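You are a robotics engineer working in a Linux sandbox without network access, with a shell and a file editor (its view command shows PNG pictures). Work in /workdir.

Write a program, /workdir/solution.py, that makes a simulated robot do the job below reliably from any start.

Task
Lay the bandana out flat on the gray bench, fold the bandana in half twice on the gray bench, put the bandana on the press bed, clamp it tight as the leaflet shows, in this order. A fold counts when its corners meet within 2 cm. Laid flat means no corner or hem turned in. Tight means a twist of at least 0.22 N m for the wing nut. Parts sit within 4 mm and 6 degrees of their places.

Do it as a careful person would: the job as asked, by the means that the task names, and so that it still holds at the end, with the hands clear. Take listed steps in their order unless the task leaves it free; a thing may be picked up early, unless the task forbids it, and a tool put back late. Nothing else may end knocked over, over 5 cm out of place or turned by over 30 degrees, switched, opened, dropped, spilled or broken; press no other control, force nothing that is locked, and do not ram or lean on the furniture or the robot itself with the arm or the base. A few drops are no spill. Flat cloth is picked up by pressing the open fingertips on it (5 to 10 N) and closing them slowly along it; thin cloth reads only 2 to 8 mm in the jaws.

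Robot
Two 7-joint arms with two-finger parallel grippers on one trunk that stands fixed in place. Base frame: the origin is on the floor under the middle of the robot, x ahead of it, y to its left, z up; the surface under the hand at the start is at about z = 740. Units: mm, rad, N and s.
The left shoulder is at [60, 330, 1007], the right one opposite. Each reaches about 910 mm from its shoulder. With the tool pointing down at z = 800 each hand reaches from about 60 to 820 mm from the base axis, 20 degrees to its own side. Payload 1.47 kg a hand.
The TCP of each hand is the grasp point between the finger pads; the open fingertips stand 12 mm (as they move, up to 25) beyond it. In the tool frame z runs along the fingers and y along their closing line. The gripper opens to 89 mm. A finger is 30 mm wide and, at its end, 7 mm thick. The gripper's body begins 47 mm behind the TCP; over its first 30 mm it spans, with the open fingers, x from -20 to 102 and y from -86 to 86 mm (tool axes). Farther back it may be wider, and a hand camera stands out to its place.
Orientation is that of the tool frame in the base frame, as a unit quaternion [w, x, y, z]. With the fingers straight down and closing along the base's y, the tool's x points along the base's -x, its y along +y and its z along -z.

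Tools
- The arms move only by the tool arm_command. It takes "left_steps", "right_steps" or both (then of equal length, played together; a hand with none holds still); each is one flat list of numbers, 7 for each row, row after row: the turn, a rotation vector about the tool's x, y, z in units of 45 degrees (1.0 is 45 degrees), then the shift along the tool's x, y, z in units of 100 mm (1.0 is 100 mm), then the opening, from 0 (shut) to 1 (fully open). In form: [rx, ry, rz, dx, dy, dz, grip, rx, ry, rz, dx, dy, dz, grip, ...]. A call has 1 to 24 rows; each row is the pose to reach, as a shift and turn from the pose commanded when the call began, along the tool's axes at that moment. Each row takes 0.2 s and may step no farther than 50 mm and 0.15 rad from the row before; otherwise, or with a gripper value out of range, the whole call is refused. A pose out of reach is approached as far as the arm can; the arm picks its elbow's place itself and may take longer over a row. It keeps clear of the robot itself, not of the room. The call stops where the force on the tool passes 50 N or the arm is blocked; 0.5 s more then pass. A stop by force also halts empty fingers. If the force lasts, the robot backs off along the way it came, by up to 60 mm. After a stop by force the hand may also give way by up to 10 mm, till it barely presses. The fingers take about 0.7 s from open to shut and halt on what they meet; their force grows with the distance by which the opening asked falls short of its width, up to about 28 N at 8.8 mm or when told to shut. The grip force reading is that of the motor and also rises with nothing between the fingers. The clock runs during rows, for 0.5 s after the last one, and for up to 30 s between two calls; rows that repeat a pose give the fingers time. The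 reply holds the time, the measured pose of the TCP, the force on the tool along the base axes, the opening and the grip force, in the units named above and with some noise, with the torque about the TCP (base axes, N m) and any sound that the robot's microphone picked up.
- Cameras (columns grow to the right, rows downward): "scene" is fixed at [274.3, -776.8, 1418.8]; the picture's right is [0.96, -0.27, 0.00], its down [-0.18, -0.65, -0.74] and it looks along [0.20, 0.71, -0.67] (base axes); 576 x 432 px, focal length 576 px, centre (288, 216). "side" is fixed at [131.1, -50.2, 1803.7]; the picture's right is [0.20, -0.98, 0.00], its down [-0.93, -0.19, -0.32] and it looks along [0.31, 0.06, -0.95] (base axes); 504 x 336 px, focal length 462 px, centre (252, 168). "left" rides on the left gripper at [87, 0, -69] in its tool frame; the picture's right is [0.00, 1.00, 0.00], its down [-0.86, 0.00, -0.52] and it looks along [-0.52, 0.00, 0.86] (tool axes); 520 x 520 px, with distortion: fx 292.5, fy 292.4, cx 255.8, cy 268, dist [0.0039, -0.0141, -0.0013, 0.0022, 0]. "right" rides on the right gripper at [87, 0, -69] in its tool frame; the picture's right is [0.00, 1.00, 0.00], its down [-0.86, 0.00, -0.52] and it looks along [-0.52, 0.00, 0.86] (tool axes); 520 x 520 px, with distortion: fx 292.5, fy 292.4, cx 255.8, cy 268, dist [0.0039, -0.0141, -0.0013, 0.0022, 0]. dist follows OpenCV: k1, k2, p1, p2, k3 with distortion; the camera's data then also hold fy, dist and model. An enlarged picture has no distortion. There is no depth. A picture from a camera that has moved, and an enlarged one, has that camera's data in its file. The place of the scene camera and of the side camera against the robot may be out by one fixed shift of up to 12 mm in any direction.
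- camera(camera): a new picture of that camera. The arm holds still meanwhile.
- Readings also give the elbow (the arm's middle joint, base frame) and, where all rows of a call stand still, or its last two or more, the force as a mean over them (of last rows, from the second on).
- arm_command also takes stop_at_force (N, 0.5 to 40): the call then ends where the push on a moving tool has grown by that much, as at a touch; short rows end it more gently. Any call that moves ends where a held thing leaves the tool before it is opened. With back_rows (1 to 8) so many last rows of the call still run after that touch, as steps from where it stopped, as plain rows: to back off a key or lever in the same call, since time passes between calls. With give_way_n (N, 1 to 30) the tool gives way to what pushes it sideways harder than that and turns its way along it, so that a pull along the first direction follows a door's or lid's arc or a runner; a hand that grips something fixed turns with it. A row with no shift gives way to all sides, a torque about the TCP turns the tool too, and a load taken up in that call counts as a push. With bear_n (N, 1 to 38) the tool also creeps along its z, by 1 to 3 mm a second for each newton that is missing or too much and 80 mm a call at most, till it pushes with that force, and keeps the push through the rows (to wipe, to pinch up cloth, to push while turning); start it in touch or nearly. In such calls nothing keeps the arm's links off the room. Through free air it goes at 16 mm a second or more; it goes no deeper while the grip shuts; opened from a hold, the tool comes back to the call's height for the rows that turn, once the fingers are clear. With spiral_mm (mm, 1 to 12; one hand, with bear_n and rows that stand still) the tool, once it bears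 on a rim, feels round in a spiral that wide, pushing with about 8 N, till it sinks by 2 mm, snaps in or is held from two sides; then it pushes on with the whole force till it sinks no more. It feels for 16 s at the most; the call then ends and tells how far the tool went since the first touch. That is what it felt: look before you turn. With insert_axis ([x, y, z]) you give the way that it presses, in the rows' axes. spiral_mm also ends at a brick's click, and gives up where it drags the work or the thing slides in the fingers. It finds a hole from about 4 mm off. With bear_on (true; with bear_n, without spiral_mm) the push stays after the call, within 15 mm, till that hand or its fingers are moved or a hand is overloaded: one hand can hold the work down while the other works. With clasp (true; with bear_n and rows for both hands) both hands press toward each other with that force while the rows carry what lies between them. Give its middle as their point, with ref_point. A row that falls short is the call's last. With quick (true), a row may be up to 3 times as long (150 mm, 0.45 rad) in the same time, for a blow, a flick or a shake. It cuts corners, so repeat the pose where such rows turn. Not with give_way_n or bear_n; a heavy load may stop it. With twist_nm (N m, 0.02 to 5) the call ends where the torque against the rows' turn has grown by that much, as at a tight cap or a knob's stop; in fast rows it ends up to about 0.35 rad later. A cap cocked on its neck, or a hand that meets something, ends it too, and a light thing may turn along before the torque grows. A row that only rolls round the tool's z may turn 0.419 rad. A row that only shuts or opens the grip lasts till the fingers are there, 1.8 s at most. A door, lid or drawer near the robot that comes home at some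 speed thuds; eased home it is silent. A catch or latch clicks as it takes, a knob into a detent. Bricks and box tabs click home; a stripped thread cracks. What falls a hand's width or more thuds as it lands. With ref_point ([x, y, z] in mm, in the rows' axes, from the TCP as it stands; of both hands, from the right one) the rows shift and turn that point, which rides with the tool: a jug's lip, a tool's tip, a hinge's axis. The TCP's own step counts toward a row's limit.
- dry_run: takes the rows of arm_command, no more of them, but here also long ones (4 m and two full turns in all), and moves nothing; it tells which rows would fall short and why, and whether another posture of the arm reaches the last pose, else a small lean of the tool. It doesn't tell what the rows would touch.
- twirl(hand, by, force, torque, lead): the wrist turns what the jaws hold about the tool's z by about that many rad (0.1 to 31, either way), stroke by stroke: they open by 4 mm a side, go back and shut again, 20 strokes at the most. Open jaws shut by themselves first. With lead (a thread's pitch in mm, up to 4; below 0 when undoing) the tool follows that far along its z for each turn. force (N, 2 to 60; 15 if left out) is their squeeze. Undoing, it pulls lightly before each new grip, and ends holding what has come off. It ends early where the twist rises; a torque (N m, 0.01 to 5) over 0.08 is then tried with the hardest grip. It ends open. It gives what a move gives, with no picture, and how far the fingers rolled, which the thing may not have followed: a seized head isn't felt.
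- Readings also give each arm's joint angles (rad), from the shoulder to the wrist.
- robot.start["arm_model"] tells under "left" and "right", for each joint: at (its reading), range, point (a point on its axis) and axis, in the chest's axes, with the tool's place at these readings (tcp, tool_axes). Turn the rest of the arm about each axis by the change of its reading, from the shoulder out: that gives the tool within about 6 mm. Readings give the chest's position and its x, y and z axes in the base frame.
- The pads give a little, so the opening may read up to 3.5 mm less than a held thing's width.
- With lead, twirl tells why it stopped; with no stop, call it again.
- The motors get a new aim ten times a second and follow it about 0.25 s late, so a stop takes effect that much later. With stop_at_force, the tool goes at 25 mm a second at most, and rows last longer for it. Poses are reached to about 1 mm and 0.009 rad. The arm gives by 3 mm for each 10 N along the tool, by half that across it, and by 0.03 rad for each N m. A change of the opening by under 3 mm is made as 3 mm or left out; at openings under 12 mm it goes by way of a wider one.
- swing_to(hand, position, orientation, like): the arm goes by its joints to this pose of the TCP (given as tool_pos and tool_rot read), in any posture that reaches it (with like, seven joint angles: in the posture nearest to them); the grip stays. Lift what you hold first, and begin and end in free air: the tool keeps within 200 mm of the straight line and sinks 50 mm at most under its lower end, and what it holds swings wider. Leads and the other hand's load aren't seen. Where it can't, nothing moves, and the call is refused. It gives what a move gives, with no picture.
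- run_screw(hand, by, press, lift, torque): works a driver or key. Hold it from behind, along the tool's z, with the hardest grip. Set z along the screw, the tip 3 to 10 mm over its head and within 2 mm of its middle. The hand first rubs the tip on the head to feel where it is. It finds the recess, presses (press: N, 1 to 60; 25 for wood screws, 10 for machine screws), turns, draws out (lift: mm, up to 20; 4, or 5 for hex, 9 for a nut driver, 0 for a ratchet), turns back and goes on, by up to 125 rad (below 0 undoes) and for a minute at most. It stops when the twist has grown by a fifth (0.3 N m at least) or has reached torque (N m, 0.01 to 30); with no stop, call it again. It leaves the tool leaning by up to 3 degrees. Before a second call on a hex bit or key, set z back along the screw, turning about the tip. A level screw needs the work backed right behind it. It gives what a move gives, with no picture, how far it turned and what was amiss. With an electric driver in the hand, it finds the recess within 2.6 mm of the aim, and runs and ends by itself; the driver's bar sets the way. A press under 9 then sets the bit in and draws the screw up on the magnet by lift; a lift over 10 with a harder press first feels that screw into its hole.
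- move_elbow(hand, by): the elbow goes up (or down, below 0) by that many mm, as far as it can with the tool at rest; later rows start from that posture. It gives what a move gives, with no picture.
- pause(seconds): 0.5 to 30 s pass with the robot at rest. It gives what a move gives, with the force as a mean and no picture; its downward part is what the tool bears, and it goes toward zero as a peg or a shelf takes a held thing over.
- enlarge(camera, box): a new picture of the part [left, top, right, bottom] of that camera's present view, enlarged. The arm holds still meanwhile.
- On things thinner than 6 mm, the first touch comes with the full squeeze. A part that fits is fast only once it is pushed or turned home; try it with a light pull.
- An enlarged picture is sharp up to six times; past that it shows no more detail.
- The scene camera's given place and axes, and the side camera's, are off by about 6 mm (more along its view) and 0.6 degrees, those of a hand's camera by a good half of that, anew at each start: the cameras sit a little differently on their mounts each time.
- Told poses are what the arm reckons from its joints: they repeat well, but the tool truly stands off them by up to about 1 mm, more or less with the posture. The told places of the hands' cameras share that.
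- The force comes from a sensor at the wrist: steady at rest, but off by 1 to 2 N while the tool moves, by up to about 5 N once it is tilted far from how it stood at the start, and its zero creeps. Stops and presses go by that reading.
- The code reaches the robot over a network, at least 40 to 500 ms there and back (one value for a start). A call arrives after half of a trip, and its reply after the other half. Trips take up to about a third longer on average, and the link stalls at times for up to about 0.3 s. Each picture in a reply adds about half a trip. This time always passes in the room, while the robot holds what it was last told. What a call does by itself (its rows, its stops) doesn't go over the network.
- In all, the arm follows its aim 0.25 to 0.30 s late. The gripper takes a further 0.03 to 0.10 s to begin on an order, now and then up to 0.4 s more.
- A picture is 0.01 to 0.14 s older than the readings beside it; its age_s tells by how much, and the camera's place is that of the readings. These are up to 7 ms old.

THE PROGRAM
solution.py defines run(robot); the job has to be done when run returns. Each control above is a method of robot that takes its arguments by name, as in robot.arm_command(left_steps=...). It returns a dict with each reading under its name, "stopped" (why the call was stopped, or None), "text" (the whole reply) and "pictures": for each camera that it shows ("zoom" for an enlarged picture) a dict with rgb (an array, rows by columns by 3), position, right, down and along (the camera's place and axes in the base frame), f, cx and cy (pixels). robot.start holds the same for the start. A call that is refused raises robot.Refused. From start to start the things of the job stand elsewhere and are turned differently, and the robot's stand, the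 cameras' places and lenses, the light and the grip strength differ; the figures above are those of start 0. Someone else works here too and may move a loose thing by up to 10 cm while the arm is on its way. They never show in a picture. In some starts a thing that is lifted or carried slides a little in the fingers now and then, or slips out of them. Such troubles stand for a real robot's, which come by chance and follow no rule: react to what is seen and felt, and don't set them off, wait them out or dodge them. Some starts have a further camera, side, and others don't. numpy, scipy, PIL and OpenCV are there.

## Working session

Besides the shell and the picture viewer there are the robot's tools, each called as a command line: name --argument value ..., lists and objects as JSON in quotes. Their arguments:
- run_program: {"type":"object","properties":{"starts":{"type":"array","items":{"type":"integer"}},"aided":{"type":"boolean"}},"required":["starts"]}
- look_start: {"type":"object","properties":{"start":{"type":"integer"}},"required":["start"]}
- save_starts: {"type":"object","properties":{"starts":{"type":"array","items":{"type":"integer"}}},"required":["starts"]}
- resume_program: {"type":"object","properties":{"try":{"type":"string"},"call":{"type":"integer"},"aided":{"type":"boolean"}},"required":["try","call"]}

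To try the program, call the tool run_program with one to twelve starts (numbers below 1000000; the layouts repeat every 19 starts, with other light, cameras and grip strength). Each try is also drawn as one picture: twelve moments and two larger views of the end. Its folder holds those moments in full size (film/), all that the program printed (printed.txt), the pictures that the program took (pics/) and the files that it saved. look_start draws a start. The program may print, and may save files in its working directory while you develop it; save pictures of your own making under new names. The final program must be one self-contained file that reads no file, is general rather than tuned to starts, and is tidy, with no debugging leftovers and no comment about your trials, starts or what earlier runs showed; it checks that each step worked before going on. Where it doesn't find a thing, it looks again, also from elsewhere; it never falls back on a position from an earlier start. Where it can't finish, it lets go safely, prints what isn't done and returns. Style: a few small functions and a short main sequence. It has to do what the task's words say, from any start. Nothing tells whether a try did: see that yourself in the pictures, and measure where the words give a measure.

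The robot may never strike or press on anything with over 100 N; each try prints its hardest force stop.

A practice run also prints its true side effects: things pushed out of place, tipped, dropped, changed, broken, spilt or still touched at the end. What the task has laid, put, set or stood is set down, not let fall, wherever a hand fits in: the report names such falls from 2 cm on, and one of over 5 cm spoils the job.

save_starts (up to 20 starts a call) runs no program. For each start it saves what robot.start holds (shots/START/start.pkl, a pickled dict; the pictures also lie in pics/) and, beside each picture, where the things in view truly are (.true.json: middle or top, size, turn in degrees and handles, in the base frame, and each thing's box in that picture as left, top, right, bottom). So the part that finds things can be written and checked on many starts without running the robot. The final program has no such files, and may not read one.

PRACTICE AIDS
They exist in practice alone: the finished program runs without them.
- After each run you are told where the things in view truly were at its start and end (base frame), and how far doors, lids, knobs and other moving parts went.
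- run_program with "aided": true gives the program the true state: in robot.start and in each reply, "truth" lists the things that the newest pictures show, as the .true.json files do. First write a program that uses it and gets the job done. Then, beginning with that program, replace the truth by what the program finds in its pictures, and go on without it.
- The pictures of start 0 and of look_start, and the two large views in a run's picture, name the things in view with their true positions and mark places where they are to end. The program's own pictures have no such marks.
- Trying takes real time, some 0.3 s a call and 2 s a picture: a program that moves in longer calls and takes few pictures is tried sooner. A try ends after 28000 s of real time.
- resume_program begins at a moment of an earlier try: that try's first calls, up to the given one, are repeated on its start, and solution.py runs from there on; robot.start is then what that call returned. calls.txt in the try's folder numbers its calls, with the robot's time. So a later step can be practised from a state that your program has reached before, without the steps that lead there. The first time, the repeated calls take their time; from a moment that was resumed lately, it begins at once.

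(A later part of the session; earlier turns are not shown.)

```bash
cd /workdir; cat src/a_base.py
```

```text
import cv2
import numpy as np
from scipy.spatial.transform import Rotation

BENCH = 740.0
TIP = 25.0                      # shut fingertips beyond the TCP
WIDE = 89.0
HANDS = ('left', 'right')
SIDE = {'left': 1, 'right': -1}
UP = np.array([0.0, 0.0, 1.0])
LENS = np.array([87.0, 0.0, -69.0 - TIP])


class Trouble(Exception):
    """A step did not work out."""


class Missing(Exception):
    """The job cannot go on."""


def persist(step, *args, tries=3):
    """Runs a step, and again after a trouble."""
    for _ in range(tries):
        try:
            return step(*args)
        except Trouble as trouble:
            log('TROUBLE', trouble)
            reason = trouble
    raise Missing(reason)


# ---------------------------------------------------------------- geometry

def norm(v):
    return float(np.linalg.norm(v))


def unit(v):
    return np.asarray(v, float) / max(norm(v), 1e-9)


def heading(v):
    return float(np.degrees(np.arctan2(v[1], v[0])))


def way(deg):
    return np.array([np.cos(np.radians(deg)), np.sin(np.radians(deg))])


def nearest(angle, ref, period=180):
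    return ref + (angle - ref + period / 2) % period - period / 2


def pose(xy, z, yaw, grip, tilt=0.0, roll=0.0):
    """Place of the shut fingertips. Yaw 0 has the camera toward the robot, tilt below 0 raises it."""
    return np.array([xy[0], xy[1], z, yaw, tilt, roll, grip], float)


def axes(p):
    return Rotation.from_euler('ZYX', [p[3], -p[4], p[5]], degrees=True).as_matrix() @ np.diag([-1.0, 1.0, -1.0])


def but(p, dz=0.0, **values):
    p = np.array(p, float)
    for name, value in values.items():
        p[{'xy': slice(0, 2), 'xyz': slice(0, 3), 'z': 2, 'yaw': 3, 'tilt': 4, 'roll': 5, 'grip': 6}[name]] = value
    p[2] += dz
    return p


def view_pose(xy, height, yaw, grip=WIDE, tilt=-13.0):
    """The pose whose camera stands that high over a point of the bench."""
    p = pose(xy, BENCH + height, yaw, grip, tilt)
    p[:3] -= axes(p) @ LENS
    return p


def rise(opening):
    """How far open fingertips stand back from shut ones."""
    return float(np.interp(opening, [0, 24, 44, 60, 76, 89], [0, 0.5, 2.5, 5, 9, 13]))


# ---------------------------------------------------------------- the arms

class Chain:
    """Kinematics of one arm."""

    def __init__(self, model, chest):
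        self.at, self.range = np.array(model['at']), np.array(model['range'])
        self.points, self.tcp = np.array(model['point']) + chest, np.array(model['tcp']) + chest
        self.axes = np.array([unit(a) for a in model['axis']])
        self.tool = Rotation.from_matrix(np.array(model['tool_axes']).T).as_matrix()
        self.tcp, self.shoulder = self.tcp + TIP * self.tool[:, 2], self.points[0]

    def forward(self, q):
        rot, shift, points, axs = np.eye(3), np.zeros(3), [], []
        for axis, point, angle in zip(self.axes, self.points, q - self.at):
            points.append(rot @ point + shift)
            axs.append(rot @ axis)
            step = cv2.Rodrigues(axis * angle)[0]
            shift, rot = shift + rot @ (point - step @ point), rot @ step
        return rot @ self.tcp + shift, rot @ self.tool, np.array(points), np.array(axs)

    def posture(self, p):
        """Joint angles with the elbow up for a pose, or None."""
        goal, weight = axes(p), np.array([1, 1, 0.05, 1, 1, 1, 1])
        q = np.array([np.radians(heading(p[:3] - 250 * goal[:, 2] - self.points[0])) * self.axes[0][2], 0.3, 0, 2, 0, 0.85, 0])
        _, rot, _, axs = self.forward(q)
        q[6] = cv2.Rodrigues(goal @ rot.T)[0].ravel() @ axs[6]
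        for _ in range(30):
            pos, rot, points, axs = self.forward(q)
            error = np.r_[(p[:3] - pos) / 300, cv2.Rodrigues(goal @ rot.T)[0].ravel()]
            if norm(error) < 2e-3:
                return q
            jac = np.vstack([np.cross(axs, pos - points).T / 300, axs.T]) * weight
            dq = weight * (jac.T @ np.linalg.solve(jac @ jac.T + 1e-3 * np.eye(6), error))
            q = q + dq * min(1, 0.5 / abs(dq).max())
            q[6] = nearest(q[6], 0, 2 * np.pi)
            q[:6] = np.clip(q[:6], self.range[:6, 0] + 0.05, self.range[:6, 1] - 0.05)
        return None

    def stretch(self, p):
        """Distance from the shoulder to the wrist."""
        along = axes(p)[:, 2]
        arm = p[:3] - (247 + TIP) * along - self.shoulder
        return norm(arm - 76 * unit(arm - (arm @ along) * along))

    def leaning(self, p):
        """The pose, leant just enough to come within reach."""
        out = heading(p[:3] - self.shoulder) - p[3]
        sign = 1 if self.stretch(p) > 400 else -1
        for lean in range(0, 48, 2):
            leant = p + sign * lean * np.r_[0, 0, 0, 0, way(out), 0]
            if 158 < self.stretch(leant) < 632:
                break
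        return leant

    def body(self, p):
        """Balls that cover the arm and the hand, as middles and radii."""
        q = self.posture(p)
        if q is None:
            raise Trouble('a pose is out of reach')
        points, rot = self.forward(q)[2], axes(p)
        links = [(points[3], points[4], 55), (points[4], points[6], 50), (points[6], p[:3] - 110 * rot[:, 2], 55),
                 (p[:3] - 110 * rot[:, 2], p[:3] - 20 * rot[:, 2], 35), (p[:3] - 130 * rot[:, 2], p[:3] + rot @ (LENS + [10, 0, -10]), 30)]
        return np.array([np.r_[a + (b - a) * k, radius] for a, b, radius in links for k in np.linspace(0, 1, 6)])


class Arms:
    """Moves the hands through poses and keeps their readings."""

    def __init__(self, robot):
        self.robot = robot
        chest = np.array(robot.start['chest position'])
        self.chain = {h: Chain(robot.start['arm_model'][h], chest) for h in HANDS}
        self.at = {h: pose((0, 0), 0, 180 * SIDE[h], WIDE) for h in HANDS}
        self.rot, self.width, self.force, self.torque = {}, {}, {}, {}
        self.lens_shift = {h: np.zeros(3) for h in HANDS}
        self.take(robot.start)

    def take(self, reply):
        """Notes a reply. Rows count from the pose commanded, so a reading close to it corrects it only in part."""
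        for h in HANDS:
            w, x, y, z = reply[h + '_tool_rot']
            rot = Rotation.from_quat([x, y, z, w]).as_matrix()
            yaw, pitch, roll = Rotation.from_matrix(rot @ np.diag([-1.0, 1.0, -1.0])).as_euler('ZYX', degrees=True)
            told = but(self.at[h], xyz=reply[h + '_tool_pos'] + TIP * rot[:, 2], yaw=nearest(yaw, self.at[h][3], 360), tilt=-pitch, roll=roll)
            close = abs(told - self.at[h]).max() < 1.6 and not reply.get('stopped')
            self.at[h] = but(told + 0.7 * close * (self.at[h] - told), z=told[2])
            self.rot[h], self.width[h] = axes(self.at[h]), reply[h + '_width']
            self.force[h], self.torque[h] = np.array(reply[h + '_wrist_force']), np.array(reply[h + '_torque'])
        self.reply = reply
        return reply

    def row(self, h, p):
        turn = Rotation.from_matrix(self.rot[h].T @ axes(p)).as_rotvec() / (np.pi / 4)
        shift = self.rot[h].T @ (p[:3] - TIP * axes(p)[:, 2] - self.at[h][:3]) + [0, 0, TIP]
        return [*map(float, turn), *map(float, shift / 100), float(np.clip(p[6] / WIDE, 0, 1))]

    def play(self, rows, **options):
        """Runs rows, each a dict of poses by hand; tells whether they all ran."""
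        while rows:
            count = next((i for i, row in enumerate(rows[:24]) if any(abs(p[3] - self.at[h][3]) > 165 for h, p in row.items())), 24)
            part, rows = rows[:count], rows[count:]
            steps = {h + '_steps': [v for row in part for v in self.row(h, row[h])] for h in part[0]}
            reply = self.robot.arm_command(**steps, **options)
            for h, p in part[-1].items():
                self.at[h] = p.copy()
            self.take(reply)
            if reply['stopped']:
                return False
            if 'bear_n' not in options and any(norm(self.at[h][:3] - p[:3]) > 25 or abs(self.at[h][3] - p[3]) > 12 for h, p in part[-1].items()):
                raise Trouble('a hand fell short of its goal')
        return True

    def travel(self, *legs, step=38.0, turn=6.5, **options):
        """Moves along straight legs, each a dict of poses by hand."""
        now, rows = {h: self.at[h] for leg in legs for h in leg}, []
        for leg in legs:
            goal = {**now, **leg}
            count = int(np.ceil(max(1, *(max(norm((goal[h] - p)[:3]) / step, abs(goal[h] - p)[3:6].sum() / turn) for h, p in now.items()))))
            rows += [{h: but(p + (goal[h] - p) * i / count, grip=goal[h][6]) for h, p in now.items()} for i in range(1, count + 1)]
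            now = goal
        return self.play([{h: self.chain[h].leaning(p) for h, p in row.items()} for row in rows], **options)

    def go(self, h, *poses, **options):
        return self.travel(*({h: p} for p in poses), **options)

    def touch(self, h, depth, force=3.0, step=2.0):
        """Goes down till the hand, or what it holds, meets something; tells whether it did."""
        return not self.go(h, but(self.at[h], dz=-depth), step=step, stop_at_force=force)

    def grip(self, h, *openings):
        self.play([{h: but(self.at[h], grip=opening)} for opening in openings])

    def twist(self, h, stages, **options):
        """Runs stages of (degrees clockwise about the hand's own axis, degrees a row, sinking, opening); tells whether they all ran."""
        rows, angle, depth = [], 0.0, 0.0
        for degrees, step, sinking, opening in stages:
            count, depth = int(np.ceil(abs(degrees) / step)) or 1, depth + sinking
            rows += [[0, 0, (angle + degrees * k / count) / 45, 0, 0, depth / 100, opening / WIDE] for k in range(1, count + 1)]
            angle += degrees
        self.at[h] = but(self.at[h], yaw=self.at[h][3] - (min(r[2] for r in rows) + max(r[2] for r in rows)) * 22.5, grip=stages[-1][3])
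        return not self.take(self.robot.arm_command(**{h + '_steps': [float(v) for row in rows for v in row]}, **options))['stopped']

    def swing(self, h, p):
        """Goes by the joints to a pose, in the posture with the elbow up."""
        x, y, z, w = map(float, Rotation.from_matrix(axes(p)).as_quat())
        like = self.chain[h].posture(p)
        if like is None:
            raise Trouble('a pose is out of reach')
        try:
            reply = self.robot.swing_to(hand=h, position=list(map(float, p[:3] - TIP * axes(p)[:, 2])), orientation=[w, x, y, z], like=list(map(float, like)))
        except self.robot.Refused:
            return self.go(h, but(p, grip=self.at[h][6]))
        self.at[h] = but(p, grip=self.at[h][6])
        return not self.take(reply)['stopped']

    def straighten(self):
        """Rows let the elbows wander; this brings them back up where a hand stands high."""
        for h in HANDS:
            if self.at[h][2] > (890 if self.chain[h].stretch(self.at[h]) < 500 else 950) and abs(self.reply[h + '_joint angles'][2]) > 0.6:
                self.swing(h, self.at[h])

    def gap(self, poses):
        """Clearance between the two arms in these poses."""
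        a, b = (self.chain[h].body(self.chain[h].leaning(poses.get(h, self.at[h]))) for h in HANDS)
        return (np.linalg.norm(a[:, None, :3] - b[None, :, :3], axis=2) - a[:, None, 3] - b[None, :, 3]).min()

    def yaw_range(self, h, xy):
        middle = heading(np.asarray(xy)[:2] - self.chain[h].points[0][:2]) + 180 * SIDE[h]
        return middle - 160, middle + 160

    def picture(self, h, box=(0, 0, 520, 520)):
        picture = Picture(self.robot.enlarge(camera=h, box=[int(v) for v in box])['pictures']['zoom'])
        picture.place += self.rot[h] @ self.lens_shift[h]
        return picture

    def close_up(self, h, points, margin=6):
        """An enlarged picture that takes in these points."""
        seen = (np.asarray(points) - self.at[h][:3]) @ self.rot[h] - LENS
        pixels = 292 * np.c_[seen[:, 1], seen @ [-0.856, 0, -0.517]] / (seen @ [-0.517, 0, 0.856])[:, None] + [256, 268]
        half = np.clip(np.ptp(pixels, axis=0).max() / 2 + margin, 44, 260)
        middle = np.clip((pixels.min(0) + pixels.max(0)) / 2, half, 520 - half)
        return self.picture(h, np.r_[middle - half, middle + half])


# ---------------------------------------------------------------- pictures

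class Picture:
    """A picture with its camera's place."""

    def __init__(self, data):
        self.rgb, self.place = data['rgb'], np.array(data['position'], float)
        self.rot = np.array([data['right'], data['down'], data['along']], float)
        self.lens = np.array([[data['f'], 0, data['cx'] - 0.5], [0, data['f'], data['cy'] - 0.5], [0, 0, 1]])

    def pixel(self, points):
        seen = (np.asarray(points) - self.place) @ (self.lens @ self.rot).T
        return seen[..., :2] / seen[..., 2:]

    def ray(self, pixel):
        return unit(np.linalg.solve(self.lens @ self.rot, [pixel[0], pixel[1], 1.0]))

    def on_level(self, pixel, z):
        ray = self.ray(pixel)
        return (self.place + ray * (z - self.place[2]) / ray[2])[:2]


class Plan:
    """A picture redrawn to scale on a level plane; columns run along x, rows along y."""

    def __init__(self, picture, middle, half, z=BENCH, scale=1.0):
        self.picture, self.z, self.scale = picture, z, scale
        self.origin = np.asarray(middle, float)[:2] - half
        size = np.int32(np.ones(2) * half * 2 * scale)
        warp = picture.lens @ picture.rot @ np.c_[np.eye(3)[:, :2] / scale, np.r_[self.origin, z] - picture.place]
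        flags = cv2.INTER_CUBIC | cv2.WARP_INVERSE_MAP
        self.rgb = cv2.warpPerspective(picture.rgb, warp, tuple(size), flags=flags).astype(np.float32)
        self.seen = cv2.warpPerspective(np.ones(picture.rgb.shape[:2], np.uint8), warp, tuple(size), flags=cv2.WARP_INVERSE_MAP) > 0
        smooth = cv2.GaussianBlur(self.rgb, (0, 0), 1.0) + 3
        self.warmth, self.light = np.log(smooth[..., 0] / smooth[..., 2]), smooth.mean(axis=2)
        self.grid = self.xy(np.stack(np.meshgrid(np.arange(size[0]), np.arange(size[1])), axis=-1))

    def xy(self, pixels):
        return np.asarray(pixels, float) / self.scale + self.origin

    def index(self, xy):
        cols, rows = np.int32(np.round((np.asarray(xy)[..., :2] - self.origin) * self.scale)).T
        return np.clip(rows, 0, self.seen.shape[0] - 1), np.clip(cols, 0, self.seen.shape[1] - 1)

    def outlines(self, mask):
        found = cv2.findContours(mask.astype(np.uint8), cv2.RETR_EXTERNAL, cv2.CHAIN_APPROX_NONE)[0]
        return sorted((self.xy(c[:, 0]) for c in found), key=area, reverse=True)

    def fill(self, outline):
        return cv2.fillPoly(np.zeros(self.seen.shape, np.uint8), [np.int32(np.round((outline - self.origin) * self.scale))], 1) > 0


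def area(outline):
    return cv2.contourArea(np.float32(outline))


def morph(mask, kind, size):
    return cv2.morphologyEx(mask.astype(np.uint8), kind, cv2.getStructuringElement(cv2.MORPH_ELLIPSE, (size, size))) > 0


def box_of(outline):
    """Middle, length, width and heading of the smallest box round an outline."""
    middle, (a, b), angle = cv2.minAreaRect(np.float32(outline))
    return np.array(middle), max(a, b), min(a, b), angle if a >= b else angle + 90
```

```bash
cd /workdir; cat src/c_cloth.py | head -420
```

```text
# ---------------------------------------------------------------- seeing the cloth

CLOTH, BED = 330.0, 756.0


def find_press(arms):
    for spot in ((480, -235), (440, -50), (400, -450)):
        arms.go('right', view_pose(spot, 490, -180))
        plan = Plan(arms.picture('right'), spot, 420, BENCH + 16)
        lit = plan.seen & (plan.light > 0.3 * np.percentile(plan.light[plan.seen], 80))
        for outline in plan.outlines(morph(lit & (plan.warmth < np.median(plan.warmth[lit]) - 0.25), cv2.MORPH_OPEN, 5)):
            middle, length, width, angle = box_of(outline)
            if abs(length - 320) < 25 and abs(width - 230) < 25:
                return middle, nearest(angle, 0)
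    raise Trouble('the press is not to be seen')


def cloth_mask(plan, region, bench):
    """What is warmer and lighter than the bare bench in a region, or glares."""
    bare = region & plan.seen & (plan.rgb[..., 0] < 240) & (abs(plan.warmth - bench) < 0.05)
    lighter = np.log(plan.light / np.median(plan.light[bare]))
    warm = (plan.warmth - np.median(plan.warmth[bare]) + 0.17 * np.maximum(lighter, -0.2) > 0.062) & (lighter > -0.6)
    return morph(plan.seen & (warm | (plan.rgb[..., 0] > 248)), cv2.MORPH_OPEN, 3)


class Yard:
    """The free part of the bench beside the press, where the cloth is worked."""

    def __init__(self, arms, press):
        self.arms, self.press = arms, press
        self.middle = np.array([np.clip(press[0] - 15, 430, 510), press[1] + 310])
        self.taken = None

    def rest(self, h):
        return pose(self.middle + [-40, 310 * SIDE[h]], 960, 270 * SIDE[h], WIDE)

    def has_room(self, h, p):
        """Whether the hand reaches a pose upright and keeps off the press's studs."""
        studs = (np.array([[x, 0, 0] for x in (-140, 140)]) + np.r_[self.press - p[:2], 0]) @ axes(p)
        return abs(self.arms.chain[h].leaning(p)[4:6]).max() < 7 and not ((abs(studs[:, 0] - 42) < 82) & (abs(studs[:, 1]) < 85)).any()

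    def survey(self, plan, others, light):
        """Notes what else is cloth-coloured, and how far the free bench goes toward the robot and away from it."""
        self.taken = morph(morph(others, cv2.MORPH_CLOSE, 15), cv2.MORPH_DILATE, 9)
        strip, x = abs(plan.grid[:, 0, 1] - self.middle[1]) < 170, plan.grid[0, :, 0]
        free = ((plan.light[strip] > 0.5 * light).mean(axis=0) > 0.5) & (self.taken[strip].sum(axis=0) < 10)
        self.edge = max(x[~free & (x < self.middle[0] - 150)], default=x[0])
        self.near = max(self.edge + 10, 240)
        self.far = min([*x[~free & (x > self.middle[0] + 150)] - 4, self.near + 440, 700])
        log('free', self.edge, self.near, self.far, self.press)

    def look(self):
        """The cloth's outline."""
        arms = self.arms
        arms.travel({'left': view_pose(self.middle, 520, 180), 'right': self.rest('right')})
        arms.straighten()
        plan = Plan(arms.picture('left'), self.middle, 320)
        inner = (abs(plan.grid - self.middle) < 185).all(axis=2) & plan.seen
        if self.taken is None:
            self.bench = np.percentile(plan.warmth[inner & (plan.rgb[..., 0] < 240)], 20)
            mask = cloth_mask(plan, inner, self.bench)
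            outline = max(plan.outlines(mask), key=lambda o: (plan.fill(o) & inner).sum())
            self.survey(plan, mask & ~plan.fill(outline), np.median(plan.light[inner]))
        free = ~self.taken & (plan.grid[..., 0] > self.edge + 5) & (abs(plan.grid - self.middle) < [260, 200]).all(axis=2)
        outline = max(plan.outlines(cloth_mask(plan, free, self.bench) & ~self.taken), key=lambda o: (plan.fill(o) & inner).sum())
        near = morph(plan.fill(outline), cv2.MORPH_DILATE, 13) & ~self.taken
        plan = Plan(arms.close_up('left', np.c_[outline, np.full(len(outline), BENCH)], 14), self.middle, 320)
        self.plan = plan
        return even(plan.outlines(cloth_mask(plan, free & ~near, self.bench) & near)[0])


def even(outline):
    """An outline smoothed, anticlockwise, with a point every millimetre."""
    if cv2.contourArea(np.float32(outline), True) < 0:
        outline = outline[::-1]
    ring = np.mean([np.roll(outline, k, axis=0) for k in range(-2, 3)], axis=0)
    ring = np.vstack([ring, ring[:1]])
    run = np.r_[0, np.cumsum(np.linalg.norm(np.diff(ring, axis=0), axis=1))]
    return np.stack([np.interp(np.arange(0, run[-1]), run, ring[:, k]) for k in (0, 1)], axis=1)


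class Corner:
    """A pointed place of an outline, rated by how much it looks like one of the cloth's own corners."""

    def __init__(self, outline, i):
        arms = [outline[(i + s * np.arange(len(outline) // 2)) % len(outline)] for s in (1, -1)]
        self.edges = [unit(a[18:26].mean(0) - a[4:10].mean(0)) for a in arms]
        bases = [a[4:26].mean(0) for a in arms]
        self.angle = np.degrees(np.arccos(np.clip(self.edges[0] @ self.edges[1], -1, 1)))
        self.inward = unit(self.edges[0] + self.edges[1])
        self.xy, self.index = outline[i], i
        try:
            tip = bases[0] + self.edges[0] * np.linalg.solve(np.c_[self.edges[0], -self.edges[1]], bases[1] - bases[0])[0]
        except np.linalg.LinAlgError:
            tip = self.xy - 50 * self.inward
        self.blunt = norm(tip - self.xy) * np.sin(np.radians(self.angle / 2))
        self.straight = [straight_length(a) for a in arms]
        square = fade(abs(self.angle - 90), 7, 25) * fade(self.blunt, 2, 6) * (1 - 0.7 * fade(min(self.straight), 25, 80))
        self.score = max(square, 0.5 * fade(self.angle, 65, 100))


def fade(value, full, none):
    return float(np.clip((none - value) / (none - full), 0, 1))


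def straight_length(points):
    for n in range(15, len(points), 5):
        part = points[4:n] - points[4]
        along = unit(part[-1])
        if abs(part @ [along[1], -along[0]]).max() > 1.5 + 0.025 * n:
            return n - 5
    return len(points)


class Sheet:
    """An outline taken as a rectangle: where its straight edges would meet, and how far it stays behind them."""

    def __init__(self, outline):
        self.outline, (self.middle, self.length, self.width, self.angle) = outline, box_of(outline)
        along, across = way(self.angle) * self.length / 2, way(self.angle + 90) * self.width / 2
        tips = self.middle + np.array([along + across, across - along, -along - across, along - across])
        self.corners = np.array([self.meeting(tips[k], tips[k - 1], tips[k - 3]) for k in range(4)])
        self.short = np.array([np.linalg.norm(outline - c, axis=1).min() for c in self.corners])
        edges = list(zip(self.corners, np.roll(self.corners, -1, axis=0)))
        self.sides = np.array([norm(b - a) for a, b in edges])
        self.skew = abs(norm(self.corners[0] - self.corners[2]) - norm(self.corners[1] - self.corners[3]))
        self.wave = max(np.linalg.norm(outline - a - (b - a) * k, axis=1).min() for a, b in edges for k in np.linspace(0.15, 0.85, 15))
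        log('SHEET box %.0f %.0f area %.3f' % (self.length, self.width, area(outline) / CLOTH ** 2), 'short', self.short.round(), 'sides', self.sides.round(), 'skew %.0f wave %.0f' % (self.skew, self.wave))

    def meeting(self, tip, *others):
        frame = np.array([unit(other - tip) for other in others])
        local, lines = (self.outline - tip) @ frame.T, []
        for k in (0, 1):
            edge = local[(local[:, k] > 42) & (local[:, k] < 120) & (local[:, 1 - k] < 40)]
            lines.append(np.polyfit(edge[:, k], edge[:, 1 - k], 1) if len(edge) > 40 else np.zeros(2))
        return tip + np.linalg.lstsq([[-lines[0][0], 1], [1, -lines[1][0]]], [lines[0][1], lines[1][1]], rcond=None)[0] @ frame

    def is_flat(self):
        return abs(self.sides - CLOTH).max() < 14 and self.short.max() < 8 and self.skew < 15 and self.wave < 13

    def frame(self, direction):
        """The middles of the two edges that run this way, the left one first."""
        along = way(nearest(self.angle, direction, 90))
        across = np.array([-along[1], along[0]])
        x, y = ((self.outline - self.middle) @ np.c_[along, across]).T
        ends, sides = x[abs(y) < 0.33 * np.ptp(y)], y[abs(x) < 35]
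        middle = self.middle + along * (np.median(ends[ends > 0]) + np.median(ends[ends < 0])) / 2
        return middle + across * np.median(sides[sides > 0]), middle + across * np.median(sides[sides < 0])


def corners_of(outline):
    ahead, back = np.roll(outline, -12, axis=0) - outline, outline - np.roll(outline, 12, axis=0)
    bend = np.degrees(np.arctan2(back[:, 0] * ahead[:, 1] - back[:, 1] * ahead[:, 0], (back * ahead).sum(1)))
    peak = np.max([np.roll(bend, k) for k in range(-12, 13)], axis=0)
    return sorted((Corner(outline, i) for i in np.flatnonzero((bend == peak) & (bend > 42))), key=lambda c: -c.score)


# ---------------------------------------------------------------- handling the cloth

def yaws_along(arms, h, xy, direction):
    """The yaws along a direction that the wrist can take at a place."""
    low, high = arms.yaw_range(h, xy)
    return [y for y in nearest(direction, (low + high) / 2) + np.array([-180, 0, 180]) if low < y < high]


def pinch(arms, goals, centre, floor=BENCH):
    """Presses open fingertips on the cloth and shuts them along it; tells whether all these hands hold it."""
    arms.travel({h: but(p, z=floor + 110) for h, p in goals.items()}, {h: but(p, z=floor + 18) for h, p in goals.items()})
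    for attempt in range(4):
        arms.travel({h: but(p, z=floor + 1) for h, p in goals.items()}, stop_at_force=8)
        arms.play([{h: but(arms.at[h], grip=p[6] * k) for h, p in goals.items()} for k in np.linspace(1, 0, 7)], bear_n=6 + attempt)
        log('PINCH', attempt, [(round(p[6]), arms.width[h]) for h, p in goals.items()])
        goals = {h: but(p, xy=p[:2] + 6 * unit(centre - p[:2]), grip=p[6] + 10) for h, p in goals.items() if h not in holding(arms, goals)}
        if not goals:
            return True
        arms.travel({h: but(arms.at[h], dz=15) for h in goals}, *3 * [{h: but(p, z=arms.at[h][2] + 15) for h, p in goals.items()}])
    return False


def holding(arms, hands):
    return [h for h in hands if arms.width[h] > 0.9]


def let_go(arms, hands, grip=30.0):
    opened = {h: but(arms.at[h], grip=grip) for h in hands}
    arms.travel(opened, opened, opened, {h: but(p, z=max(p[2], BENCH + 130)) for h, p in opened.items()})


def shake(arms, poses):
    arms.travel(*({h: but(p, xy=p[:2] + [dx, 0], dz=dz) for h, p in poses.items()} for dx, dz in ((45, 15), (-45, 0), (45, 15), (-45, 0), (0, 0))),
                step=130, turn=15, quick=True)


def trail(yard, h):
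    """Hangs the cloth from the hand that holds it and lays it out lengthwise."""
    arms, mirror, yaw = yard.arms, np.array([1, SIDE[h]]), 135 * SIDE[h]
    start, end = yard.middle + mirror * [-140, 140], yard.middle + mirror * [135, -125]
    top = pose(start + mirror * [25, -25], BENCH + 440, yaw, 0)
    arms.go(h, but(arms.at[h], dz=60), top, step=45)
    shake(arms, {h: top})
    arms.go(h, top, but(top, xy=start, dz=-10), pose(start + mirror * [45, -45], BENCH + 365, yaw, 0), pose(end, BENCH + 8, yaw, 0), step=35)
    let_go(arms, [h])


def drag_out(yard, outline, corners):
    arms = yard.arms
    for c in sorted(corners, key=lambda c: -norm(c.xy - outline.mean(0)) - 20 * c.score):
        xy = c.xy + 24 * c.inward
        grips = [pose(xy, BENCH, y, 44) for y in yaws_along(arms, 'left', xy, heading(c.inward))]
        for grip in sorted(grips, key=lambda p: abs(p[3] - 200)):
            if yard.has_room('left', grip):
                return trail(yard, 'left') if pinch(arms, {'left': grip}, outline.mean(0)) else let_go(arms, ['left'])


def side_by_side(middle, span, direction, z, yaws):
    return {h: pose(middle + SIDE[h] * span / 2 * way(direction), z, yaws[h], 0) for h in HANDS}


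def grips_for(yard, places, ridges, opening=44):
    """Poses for pinching two places at once, with the most room between the arms; None if there is too little."""
    arms, options = yard.arms, []
    for order in ((0, 1), (1, 0)):
        direction = nearest(heading(places[order[0]] - places[order[1]]), 90, 360)
        if not -25 < direction < 205:
            continue
        choices = [[pose(places[k], BENCH, y, opening) for y in yaws_along(arms, h, places[k], ridges[k])
                    if abs(y - direction + 90 - 180 * SIDE[h]) < 160] for h, k in zip(HANDS, order)]
        for left, right in ((a, b) for a in choices[0] for b in choices[1]):
            if yard.has_room('left', left) and yard.has_room('right', right):
                grips = {'left': left, 'right': right}
                outward = (way(right[3]) - way(left[3])) @ unit(left[:2] - right[:2])
                options.append((min(arms.gap(grips), 60) + 10 * outward, arms.gap(grips), grips))
    options = [o for o in options if o[1] > 5]
    return max(options, key=lambda o: o[0])[2] if options else None


def spread(yard, grips, centre, flip):
    """Pinches two places, pulls the cloth taut between them and lays it down, if need be on its other face."""
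    arms = yard.arms
    if not pinch(arms, grips, centre):
        return let_go(arms, HANDS)
    line = grips['left'][:2] - grips['right'][:2]
    middle, span, direction = (grips['left'][:2] + grips['right'][:2]) / 2, norm(line), nearest(heading(line), 90, 360)
    ahead = np.array([1 if ((middle - centre) @ way(direction - 90) > -15) != flip else -1, 0])
    yaws = {h: min((90 * SIDE[h], 270 * SIDE[h]), key=lambda y: abs(y - 90 - grips[h][3] + direction)) for h in HANDS}
    hang, high = yard.middle - 60 * ahead, BENCH + 365
    legs = [side_by_side(middle + (hang - middle) * k, span - 15, direction + (90 - direction) * k, BENCH + 60 + (high - BENCH - 60) * k,
                         {h: grips[h][3] + (yaws[h] - grips[h][3]) * k for h in HANDS}) for k in (0, 0.33, 0.67, 1)]
    log('gaps', [round(arms.gap(l)) for l in legs], yaws, ahead)
    arms.travel(*legs)
    arms.travel(side_by_side(hang, 430, 90, high, yaws), stop_at_force=1.5)
    span = norm(arms.at['left'][:2] - arms.at['right'][:2]) - 4
    log('span', span)
    shake(arms, side_by_side(hang, span - 8, 90, high, yaws))
    held = holding(arms, HANDS)
    if len(held) < 2:
        arms.travel({h: yard.rest(h) for h in HANDS if h not in held})
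        return held and trail(yard, held[0])
    lay_down(yard, span, yaws, ahead[0])


def lay_down(yard, span, yaws, sign):
    """Draws the hanging cloth out over the bench, away from the robot or toward it, and smooths the pinches out."""
    arms, skew = yard.arms, np.degrees(np.arccos(min(1, 340 / span)))
    first = max(yard.edge - 50, 205) if sign > 0 else yard.far
    length = abs((yard.far if sign > 0 else yard.near) - first) - 32 - span / 2 * np.sin(np.radians(skew))

    def at(x, z, grip=0.0):
        poses = side_by_side(np.array([first + sign * x, yard.middle[1]]), span, 90 - skew * np.clip(x / length * 1.3 - 0.3, 0, 1), BENCH + z, yaws)
        return {h: but(p, grip=grip) for h, p in poses.items()}
    high = min(330, length + 20)
    arms.travel(at(0, high), at(0, high - 15), at(0, high - 30), at(20, high - 70), at(high - 110, 65), at(length - 27, 22), at(length - 45, 3), step=28)
    z = np.mean([arms.at[h][2] for h in HANDS]) - BENCH
    arms.play([at(length - 45 + 45 * k, z, 50 * k) for k in np.linspace(0, 1, 7)], bear_n=3)
    arms.travel({h: but(arms.at[h], dz=130) for h in HANDS})


def stroke(arms, h, place, inward, yaw, openings, slope, force):
    """Rests the inner fingertip on the cloth and moves the outer one, which a slope over 0 puts lower, to it or away from it."""
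    def at(opening, z):
        z -= rise(opening) + opening / 2 * np.sin(np.radians(slope))
        return pose(place - inward * max(opening, 8) / 2, z, yaw, opening, 0, slope * np.sign(inward @ way(yaw + 90)))
    if arms.at[h][2] > BED + 40:
        arms.go(h, at(openings[0], BENCH + 110), at(openings[0], BENCH + 22))
    arms.go(h, at(openings[0], BENCH - 6), step=2.5, stop_at_force=3)
    z = arms.at[h][2] - at(openings[0], 0)[2]
    arms.play([{h: at(opening, z)} for opening in (openings[0], *openings, openings[-1])], bear_n=force)
    log('STROKE', h, 'touch %.1f' % z, arms.at[h], arms.width[h], arms.force[h])


def plough(yard, sheet, k):
    """Turns out a corner that is folded onto the cloth: one finger holds the cloth behind the flap, the other sweeps it over."""
    arms, inward, depth = yard.arms, unit(sheet.middle - sheet.corners[k]), 2 * sheet.short[k] + 20
    place = sheet.corners[k] + depth * inward
    for h in sorted(HANDS, key=lambda h: -SIDE[h] * (place[1] - yard.middle[1])):
        for yaw in sorted(yaws_along(arms, h, place, heading(inward) + 90), key=lambda y: abs(y - 180 * SIDE[h])):
            if yard.has_room(h, pose(place - 20 * inward, BENCH, yaw, 0)):
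                other = HANDS[h == 'left']
                arms.travel({other: yard.rest(other)})
                stroke(arms, h, place, inward, yaw, np.linspace(0, min(depth, 85), 10), -2, 4)
                return arms.go(h, but(arms.at[h], dz=130))


def pairs_of(outline, corners, held):
    """Pairs of corners to lift the cloth by, each with how much the edge between them looks like a hem; the best first."""
    found = []
    for a, b in ((a, b) for a in corners for b in corners if norm(a.xy - b.xy) > 215):
        length, along = norm(b.xy - a.xy), unit(b.xy - a.xy)
        edge = outline[np.arange(a.index, a.index + (b.index - a.index) % len(outline)) % len(outline)]
        bulge = np.percentile(abs((edge - a.xy) @ [along[1], -along[0]]), 85)
        hem = fade(bulge, 3, 40) * fade(length, CLOTH + 12, CLOTH + 60) * (1 - 0.6 * fade(length, CLOTH - 80, CLOTH - 15))
        again = all(min(norm(c.xy - xy) for xy in held) < 55 for c in (a, b))
        score = hem * (0.6 + a.score + b.score) + 0.2 * fade(abs(length - CLOTH), 30, 150) * (0.5 + a.score + b.score) + 0.1 * abs(along[1])
        found.append((score * (0.5 if again else 1), hem, a, b))
    return sorted(found, key=lambda f: -f[0])


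def pair_grips(yard, hem, a, b):
    along = unit(b.xy - a.xy)
    inside = np.array([-along[1], along[0]])
    places, ridges = [], []
    for c, s in ((a, 1), (b, -1)):
        square = hem > 0.2 and c.angle > 70
        places.append(c.xy + (17 * s * along + 28 * inside if square else 24 * c.inward))
        ridges.append(heading(along if square or c.angle > 100 else c.inward))
    return grips_for(yard, places, ridges)


def lay_flat(yard):
    """Spreads the cloth by ever better corners till its outline is a full square."""
    arms, areas, ploughed = yard.arms, [], False
    for _ in range(20):
        held = [arms.at[h][:2] for h in HANDS]
        outline = yard.look()
        sheet, corners = Sheet(outline), corners_of(outline)
        corner_log('look', arms.robot)
        if sheet.is_flat():
            show_cloth(yard, outline, corners)
            return sheet
        areas.append(area(outline) / CLOTH ** 2)
        tucked = np.flatnonzero((sheet.short > 8) & (sheet.short < 34) & (areas[-1] > 0.93))
        ploughed = len(tucked) and not ploughed
        if ploughed:
            yard.how = 'plough'; show_cloth(yard, outline, corners)
            for k in tucked:
                plough(yard, sheet, k)
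            continue
        stuck = len(areas) > 3 and max(areas[-3:]) < min(max(areas[:-3]) + 0.02, 0.7)
        pairs = pairs_of(outline, corners, held) if areas[-1] > 0.24 and not stuck else []
        grips = next(filter(None, (pair_grips(yard, *pair[1:]) for pair in pairs)), None)
        yard.how = 'flip' * (len(tucked) > 0); show_cloth(yard, outline, corners, grips)
        if grips:
            spread(yard, grips, outline.mean(0), len(tucked) > 0)
        else:
            areas = []
            drag_out(yard, outline, corners)
    raise Trouble('the bandana does not lie flat')


def lay_folded(yard, span, direction, yaws, ahead, path):
    """Draws the doubled cloth, which hangs from both hands, out over the bench and lets go; the path holds (way, height) pairs."""
    def at(x, z, lean, grip=0.0):
        poses = side_by_side(yard.middle + x * ahead, span, direction, BENCH + z, yaws)
        return {h: but(p, grip=grip, roll=lean * np.sign(way(p[3] - 90) @ ahead)) for h, p in poses.items()}
    arms, (x, z) = yard.arms, path[-1]
    arms.travel(at(-40, 190, 0), at(-150, 185, 0), step=25)
    log('held', arms.width); arms.picture('left', (106, 100, 406, 400)); corner_log('hang', arms.robot)
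    arms.travel(*(at(*point, lean) for point, lean in zip(path, (10, 20, 25, 25, 25, 25))), at(x, z, 25), step=28)
    arms.travel(*3 * [at(x, z, 25, 24)], at(x + 35, 65, 25, 24), at(x + 35, 130, 0, 24), step=28)


def fold_once(yard, sheet):
    """Lifts the cloth by its middle line, so that the halves hang together, and lays it down with the fold toward the press."""
    arms, (near, far) = yard.arms, sheet.frame(90)
    along = unit(far - near)
    grips = grips_for(yard, [near + 21 * along, far - 21 * along], 2 * [heading(along)], 48)
    show_cloth(yard, sheet.outline, (), grips)
    if not grips or not pinch(arms, grips, sheet.middle):
        raise Trouble('the bandana cannot be lifted for the first fold')
    line = grips['left'][:2] - grips['right'][:2]
    direction = nearest(heading(line), 90, 360)
    square = 180 * round(direction / 180)
    arms.travel({h: but(arms.at[h], z=BENCH + 190, grip=0) for h in HANDS}, step=25)
    lay_folded(yard, norm(line), square, {h: grips[h][3] + square - direction for h in HANDS}, way(-90),
               [(-150, 180), (-150, 170), (-130, 148), (-35, 50), (30, 18), (70, 9)])
    sheet = Sheet(yard.look())
    corner_log('fold1', arms.robot); show_cloth(yard, sheet.outline)
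    if abs(sheet.length - CLOTH) > 16 or not 150 < sheet.width < 180:
        raise Trouble('the first fold is not true')
    return sheet


def fold_again(yard, sheet):
    """The right hand lifts the middle of the fold, which raises a ridge of both layers between the left fingers; then as before."""
    arms, (hem, spine) = yard.arms, sheet.frame(0)
    out = unit(hem - spine)

    def guide(opening, inset):
        return pose(hem - out * inset, BENCH + 5 - rise(opening), nearest(heading(out), 270), opening)
    arms.travel({'left': but(guide(64, -60), dz=150)})
    if not pinch(arms, {'right': pose(spine + 16 * out, BENCH, nearest(heading(out), -270), 52)}, hem):
        raise Trouble('the bandana cannot be lifted for the second fold')
    arms.go('left', but(guide(64, 12), dz=60), guide(64, 12), step=20)
    low = but(arms.at['right'], grip=0)
    arms.play([{'left': guide(64 - 24 * k, 12 + 12 * k), 'right': but(low, dz=VAR['lift'] * k)} for k in np.linspace(0, 1, 12)])
    for lift in (VAR['lift'] + 15, VAR['lift'] + 30, None):
        arms.play([{'left': guide(opening, 24)} for opening in (*np.linspace(40, 0, 6), 0)])
        log('RESULT', arms.width, arms.gap({})); arms.picture('left', (106, 100, 406, 400)); corner_log('shut', arms.robot)
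        if arms.width['left'] < 7 or not lift:
            break
        arms.play([{'left': guide(40, 24), 'right': but(low, dz=lift - k)} for k in (15, 15, 10, 5, 0)])
    arms.travel({h: but(arms.at[h], z=BENCH + 110, grip=0) for h in HANDS}, step=25)
    lay_folded(yard, norm(hem - spine) - 30, 90, {h: 270 * SIDE[h] for h in HANDS}, way(0),
               [(-150, 160), (-150, 140), (-130, 123), (-45, 45), (20, 18), (50, 10)])
    sheet = Sheet(yard.look())
    corner_log('fold2', arms.robot); show_cloth(yard, sheet.outline)
    if sheet.length > 195 or sheet.width < 140:
        raise Trouble('the second fold is not true')
```

```bash
cd /workdir; cat src/c_cloth.py | tail -n +421
```

```text
    return sheet


def put_on_bed(yard, sheet):
    """Takes the closed corner, where all four layers join, and tows the cloth up onto the bed."""
    arms, inward = yard.arms, way(nearest(sheet.angle + 45, 135, 90))
    nose = sheet.middle + inward * ((sheet.outline - sheet.middle) @ inward).min()
    place, bearing = nose + VAR['bite'] * inward, heading(inward)
    arms.travel({'left': yard.rest('left')})
    stroke(arms, 'right', place, inward, bearing - 270, np.linspace(VAR['bite'] + 8, 0, 12), VAR['slope'], 5)
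    arms.go('right', but(arms.at['right'], dz=14, roll=0, grip=0), step=5)
    arms.picture('right', (106, 100, 406, 400)); corner_log('bitten', arms.robot); log('BITE', arms.width['right'])
    if not 2 < arms.width['right'] < 30:
        raise Trouble('the folded bandana cannot be gripped')
    start, end = arms.at['right'][:2], yard.press - [0, (sheet.middle - place) @ inward]
    turn = np.tan(np.radians(bearing - 90) / 2)
    arms.go('right', *(pose(start + (end - start) * k, BED + 14, np.degrees(2 * np.arctan(turn * np.exp(-3.2 * k))) - 180, 0) for k in np.linspace(0.05, 1, 20)), step=20)
    arms.picture('right', (106, 100, 406, 400)); corner_log('towed', arms.robot)
    stroke(arms, 'right', end, way(90), -180, np.linspace(arms.width['right'], VAR['bite'] + 12, 9), VAR['slope'] / 2, 3)
    arms.go('right', but(arms.at['right'], dz=100), view_pose(yard.press, 400, -180))
    plan = Plan(arms.picture('right', (60, 0, 460, 400)), yard.press, 200, BED + 4)
    corner_log('bed', arms.robot); dump('c%03d' % arms.robot.n, plan.rgb)


def let_down(arms):
    """Lowers what the hands hold of the cloth, and opens them."""
    low = {h: but(arms.at[h], z=BENCH + 40) for h in holding(arms, HANDS) if arms.at[h][6] == 0 and arms.at[h][2] > BENCH + 40}
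    if low:
        arms.travel(low, stop_at_force=8)
    let_go(arms, HANDS)


def fold_bandana(yard):
    try:
        put_on_bed(yard, fold_again(yard, fold_once(yard, lay_flat(yard))))
    except Trouble:
        let_down(yard.arms)
        raise
```

```bash
cd /workdir; cat src/d_see.py src/z_debug.py
```

```text
# ---------------------------------------------------------------- seeing the parts

def circle(diameter):
    return diameter / 2 * np.exp(2j * np.pi * np.linspace(0, 1, 49))


def mirrored(*points):
    line = np.array([complex(x, y) for x, y in points])
    return [line, line.conj()]


LYING = [*mirrored((-7.5, 8), (-5.6, 13), (5, 18.9), (8.4, 18.2), (9.9, 16.6), (9.7, 12), (8.4, 10.8), (1, 7.2)),
         *mirrored((-10.5, 0), (-10.5, 8), (1, 8), (1, 0))]
STANDING = [circle(16), circle(9), *mirrored((1.6, 7.5), (1.6, 20), (-1.6, 20), (-1.6, 7.5))]
TOPPLED = [circle(16), circle(8), *mirrored((0, 8), (0, 13), (5, 19))]
# Outlines from above, as lines in the complex plane; a lying nut's wings point along the real axis.
SHAPES = {'stud': [[circle(6), circle(8)]], 'peg': [[circle(11.2), circle(13.4)]], 'hole': [[circle(8.2), circle(9.4)]],
          'collar': [[circle(21), circle(8.4)]], 'washer': [[circle(23), circle(8.8)]], 'puck': [[circle(36.4), circle(13.6)]],
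          'plate': [mirrored((-153, 0), (-153, 13), (-61, 13), (0, 63), (61, 13), (153, 13), (153, 0))],
          'bar': [mirrored((-156, 0), (-156, 14), (156, 14), (156, 0))], 'nut': [LYING, STANDING, TOPPLED]}
TURNS = {'nut': range(0, 360, 6), 'plate': range(-90, 90, 2), 'bar': range(-90, 90, 2)}


def edge_field(plan, blur):
    """Direction of the edges, as a doubled angle, and how distinct they are."""
    smooth = cv2.GaussianBlur(np.log(plan.rgb.clip(0, 255) + 20), (0, 0), blur)
    slope = cv2.Sobel(smooth, cv2.CV_32F, 1, 0) + 1j * cv2.Sobel(smooth, cv2.CV_32F, 0, 1)
    power, inside = (abs(slope) ** 2).sum(axis=2), morph(plan.seen, cv2.MORPH_ERODE, 11)
    field = -(slope ** 2).sum(axis=2) / (power + 12 * np.median(power[inside]) + 1e-3) * inside
    return np.float32(np.dstack([field.real, field.imag]))


def stencil(lines, factor):
    half = int(max(abs(line).max() for line in lines) * abs(factor)) + 2
    kernel, total = np.zeros((2 * half + 1, 2 * half + 1), complex), 0
    for line in lines:
        steps = np.diff(line * factor)
        points = (line[:-1] * factor + steps * np.linspace(0, 1, 200)[:, None]) + half * (1 + 1j)
        np.add.at(kernel, (np.int32(points.imag + 0.5), np.int32(points.real + 0.5)), steps ** 2 / abs(steps) / 200)
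        total += abs(steps).sum()
    return np.float32(np.dstack([kernel.real, kernel.imag]) / total)


class Match:
    """The best fit of a kind of part in a plan."""

    def __init__(self, plan, kind, allowed=1.0, sizes=(1.0,)):
        field, self.score = edge_field(plan, 0.5 + 0.25 * plan.scale), -1.0
        for shape in SHAPES[kind]:
            for angle in TURNS.get(kind, [0]):
                for size in sizes:
                    kernel = stencil(shape, plan.scale * size * np.exp(1j * np.radians(angle)))
                    padded = cv2.copyMakeBorder(field, *4 * [len(kernel) // 2], cv2.BORDER_CONSTANT)
                    scores = cv2.GaussianBlur(cv2.matchTemplate(padded, kernel, cv2.TM_CCORR), (0, 0), 0.25 * plan.scale) * allowed
                    scores *= 0.85 if shape is TOPPLED else 1
                    _, score, _, pixel = cv2.minMaxLoc(scores)
                    if score > self.score:
                        self.score, self.xy, self.shape, self.angle, self.size = score, plan.xy(pixel), shape, angle, size

    def is_post(self, plan):
        """The board's empty posts are round like a nut, but have no dark hole."""
        reach = np.linalg.norm(plan.grid - self.xy, axis=2)
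        return self.shape is not LYING and plan.light[reach < 2.5].mean() > 0.9 * np.median(plan.light[(reach > 10) & (reach < 16)])

# ---- debug layer
import time as _t, pickle as _pk, traceback as _tb
np.set_printoptions(precision=1, suppress=True, linewidth=200)
def log(*a):
    with open('log.txt', 'a') as f: print(*a, file=f)
class Spy:
    def __init__(s, r): s.r = r; s.start = r.start; s.Refused = r.Refused; s.n = 0; s.capped = 0; s.truth = r.start.get('truth') or []; s.t0 = _t.time()
    def __getattr__(s, name):
        def call(**kw):
            try: r = getattr(s.r, name)(**kw)
            except s.r.Refused as e:
                log('REFUSED', name, e); raise
            s.n += 1
            if _t.time() - s.t0 > CAP and not getattr(s, 'capped', 0): s.capped = 1; raise SystemError('time cap')
            hs = [h for h in HANDS if h + '_steps' in kw or kw.get('hand') == h]
            if r.get('pictures'):
                s.truth = r.get('truth') or []
                p = list(r['pictures'].values())[0]
                ok, jpg = cv2.imencode('.png', p['rgb'])
                _pk.dump(({**p, 'rgb': None}, s.truth, kw, jpg.tobytes() if False else None), open('p%03d.pkl' % s.n, 'wb'))
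                cv2.imwrite('p%03d.png' % s.n, p['rgb'][..., ::-1])
                c = s.thing('bandana')
                log(s.n, 'pic', kw['camera'][0], )
            elif 'clock' in r:
                extra = [l for l in r['text'].split('\n') if not l.startswith(('left_', 'right_', 'chest', 'clock', 'left joints', 'right joints'))]
                opt = {k: v for k, v in kw.items() if k not in ('left_steps', 'right_steps', 'position', 'orientation', 'like', 'hand')}
                log(s.n, name[:5], r['clock'], '%ds' % (_t.time() - s.t0), opt or '', *[f"{h[0]}{r[h+'_tool_pos']} F{r[h+'_wrist_force']} T{r[h+'_torque'][2]} w{r[h+'_width']} q{np.round(r[h+'_joint angles'],1)[[1,2,6]]} e{int(r[h+'_elbow'][2])}" for h in hs], ' | '.join(extra)[:200])
            return r
        return call
    def thing(s, name): return [t for t in s.truth if t['name'] == name]
DEBUG_CLOTH = True
CAP = 1500
def dump(name, img): cv2.imwrite(name + '.png', np.clip(img, 0, 255).astype(np.uint8)[..., ::-1])
def show_cloth(yard, outline, found=(), grips=None, tag='c'):
    plan, spy = yard.plan, yard.arms.robot
    im = np.ascontiguousarray(plan.rgb.clip(0, 255).astype(np.uint8)); px = lambda p: tuple(np.int32(np.round((np.array(p[:2]) - plan.origin) * plan.scale)).tolist())
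    for p in outline[::3]: cv2.circle(im, px(p), 0, (0, 0, 255), -1)
    for c in found:
        cv2.circle(im, px(c.xy), 5, (0, 255, 0), 1); cv2.putText(im, '%.1f' % c.score, px(c.xy - 22 * c.inward - [12, -4]), 0, 0.6, (0, 255, 0), 2)
    for h, p in (grips or {}).items(): cv2.line(im, px(p[:2] - 15 * way(p[3])), px(p[:2] + 15 * way(p[3])), (255, 0, 255), 3); cv2.putText(im, h[0], px(p[:2] - 40 * way(p[3])), 0, 0.7, (255, 0, 255), 2)
    t = spy.thing('bandana')
    for k, p in enumerate(t[0]['own_corners'] if t else []):
        q = plan.picture.on_level(plan.picture.pixel(p), plan.z)
        cv2.circle(im, px(q), 3, (255, 0, 0), -1); cv2.putText(im, str(k), px(q + [5, 5]), 0, 0.5, (255, 0, 0), 1)
    cv2.putText(im, '%s %.2f' % (getattr(yard, 'how', ''), area(outline) / CLOTH ** 2), (400, 560), 0, 1, (255, 255, 0), 2); yard.how = ''; dump('%s%03d' % (tag, spy.n), im[70:-70, 70:-70])
    _pk.dump((outline, t), open('%s%03d.pkl' % (tag, spy.n), 'wb'))
MODEL = {'left': {'at': [1.24826, -0.57561, -0.84317, 2.17608, -0.42534, 1.38771, -2.56773], 'range': [[-3.05433, 3.05433], [-2.02458, 2.05949], [-3.05433, 3.05433], [-0.05236, 3.15905], [-3.05433, 3.05433], [-1.65806, 3.10669], [-3.05433, 3.05433]], 'point': [[60.0, 330.0, 0.0], [60.0, 330.0, 0.0], [9.5, 481.3, 245.8], [55.9, 465.9, 264.8], [366.9, 302.9, 272.7], [366.9, 302.9, 272.7], [430.8, 261.5, 175.9]], 'axis': [[0.0, 0.0, -1.0], [0.9485, 0.3169, 0.0], [0.1725, -0.5163, -0.8389], [0.4323, 0.8049, -0.4065], [-0.826, 0.5343, 0.1796], [0.543, 0.8397, -0.0006], [-0.0018, 0.0019, 1.0]], 'slides': [False, False, False, False, False, False, False], 'tcp': [431.1, 261.2, 26.1], 'tool_axes': [[-1.0, 0.0002, -0.0018], [0.0002, 1.0, -0.0019], [0.0018, -0.0019, -1.0]]}, 'right': {'at': [0.97442, -0.18151, -0.45326, 1.96524, -0.08133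, 1.34094, -2.59618], 'range': [[-3.05433, 3.05433], [-2.02458, 2.05949], [-3.05433, 3.05433], [-0.05236, 3.15905], [-3.05433, 3.05433], [-1.65806, 3.10669], [-3.05433, 3.05433]], 'point': [[60.0, -330.0, 0.0], [60.0, -330.0, 0.0], [30.3, -373.7, 288.2], [75.4, -348.3, 296.7], [378.7, -171.3, 293.8], [378.7, -171.3, 293.8], [443.6, -131.8, 196.8]], 'axis': [[0.0, 0.0, 1.0], [-0.8273, 0.5617, 0.0], [-0.1014, -0.1493, 0.9836], [-0.5019, 0.8613, 0.079], [0.832, 0.5058, -0.2281], [-0.5195, 0.8545, -0.0001], [-0.0002, -0.0003, -1.0]], 'slides': [False, False, False, False, False, False, False], 'tcp': [443.6, -131.8, 47.0], 'tool_axes': [[-1.0, -0.0009, 0.0002], [-0.0009, 1.0, -0.0003], [-0.0002, -0.0003, -1.0]]}}
def run(robot):
    if 'arm_model' not in robot.start: robot.start['arm_model'] = MODEL
    try: job(Spy(robot))
    except Exception: log(_tb.format_exc()); print('exception, see log')
def resumed(robot):
    arms = Arms(robot)
    p = arms.at['left']; cam = p[:3] + axes(p) @ LENS
    press = np.array([cam[0] + 15, cam[1] - 310])
    yard = Yard(arms, press); log('press', press)
    return arms, yard
def corner_log(tag, spy):
    t = spy.thing('bandana')
    if t:
        c = np.array(t[0]['own_corners']); d = np.linalg.norm(c[:, None] - c[None], axis=2)
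        log('CORNERS', tag, np.int32(c).tolist(), 'd01 %.0f d23 %.0f d03 %.0f d12 %.0f max %.0f top %.0f open %.2f' % (d[0, 1], d[2, 3], d[0, 3], d[1, 2], d.max(), t[0]['top_z'], t[0]['lies_open']), np.int32(t[0]['centre']))
STARTS = {0: [431, 261], 1: [446, 346], 2: [438, 468], 3: [403, 229], 4: [389, 366], 5: [427, 414], 6: [427, 425], 7: [430, 444], 8: [412, 491], 9: [436, 470], 10: [391, 248], 11: [484, 371], 12: [487, 400], 13: [472, 362], 14: [476, 242], 15: [396, 239], 16: [483, 420], 17: [503, 266], 18: [366, 282]}
def which(robot): return min(STARTS, key=lambda i: norm(np.array(STARTS[i]) - robot.start['left_tool_pos'][:2]))
def truth_log(spy, name):
    log('TRUTH', name, [(t['centre'], t['yaw'], t['tilt']) for t in spy.thing(name)])
def clear_cloth(arms, press):
    yard = Yard(arms, press); xy = yard.look().mean(0)
    arms.travel({'left': yard.rest('left')})
    arms.go('right', pose(xy, 900, -180, WIDE), pose(xy, 830, -180, WIDE)); arms.touch('right', 95, 8, 4); arms.grip('right', 0, 0)
    arms.go('right', pose(xy, 1150, -180, 0), pose(press + [-20, -290], 1150, -180, 0), pose(press + [-20, -290], 780, -180, 0), pose(press + [-20, -290], 780, -180, WIDE))
    arms.grip('right', WIDE, WIDE); arms.go('right', but(arms.at['right'], z=950))
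def begin(robot):
    arms = Arms(robot)
    for h in HANDS: arms.swing(h, pose((420, 300 * SIDE[h]), 1050, 180 * SIDE[h], WIDE))
    press, ang = find_press(arms); log('press', press, ang)
    return arms, press, ang
```

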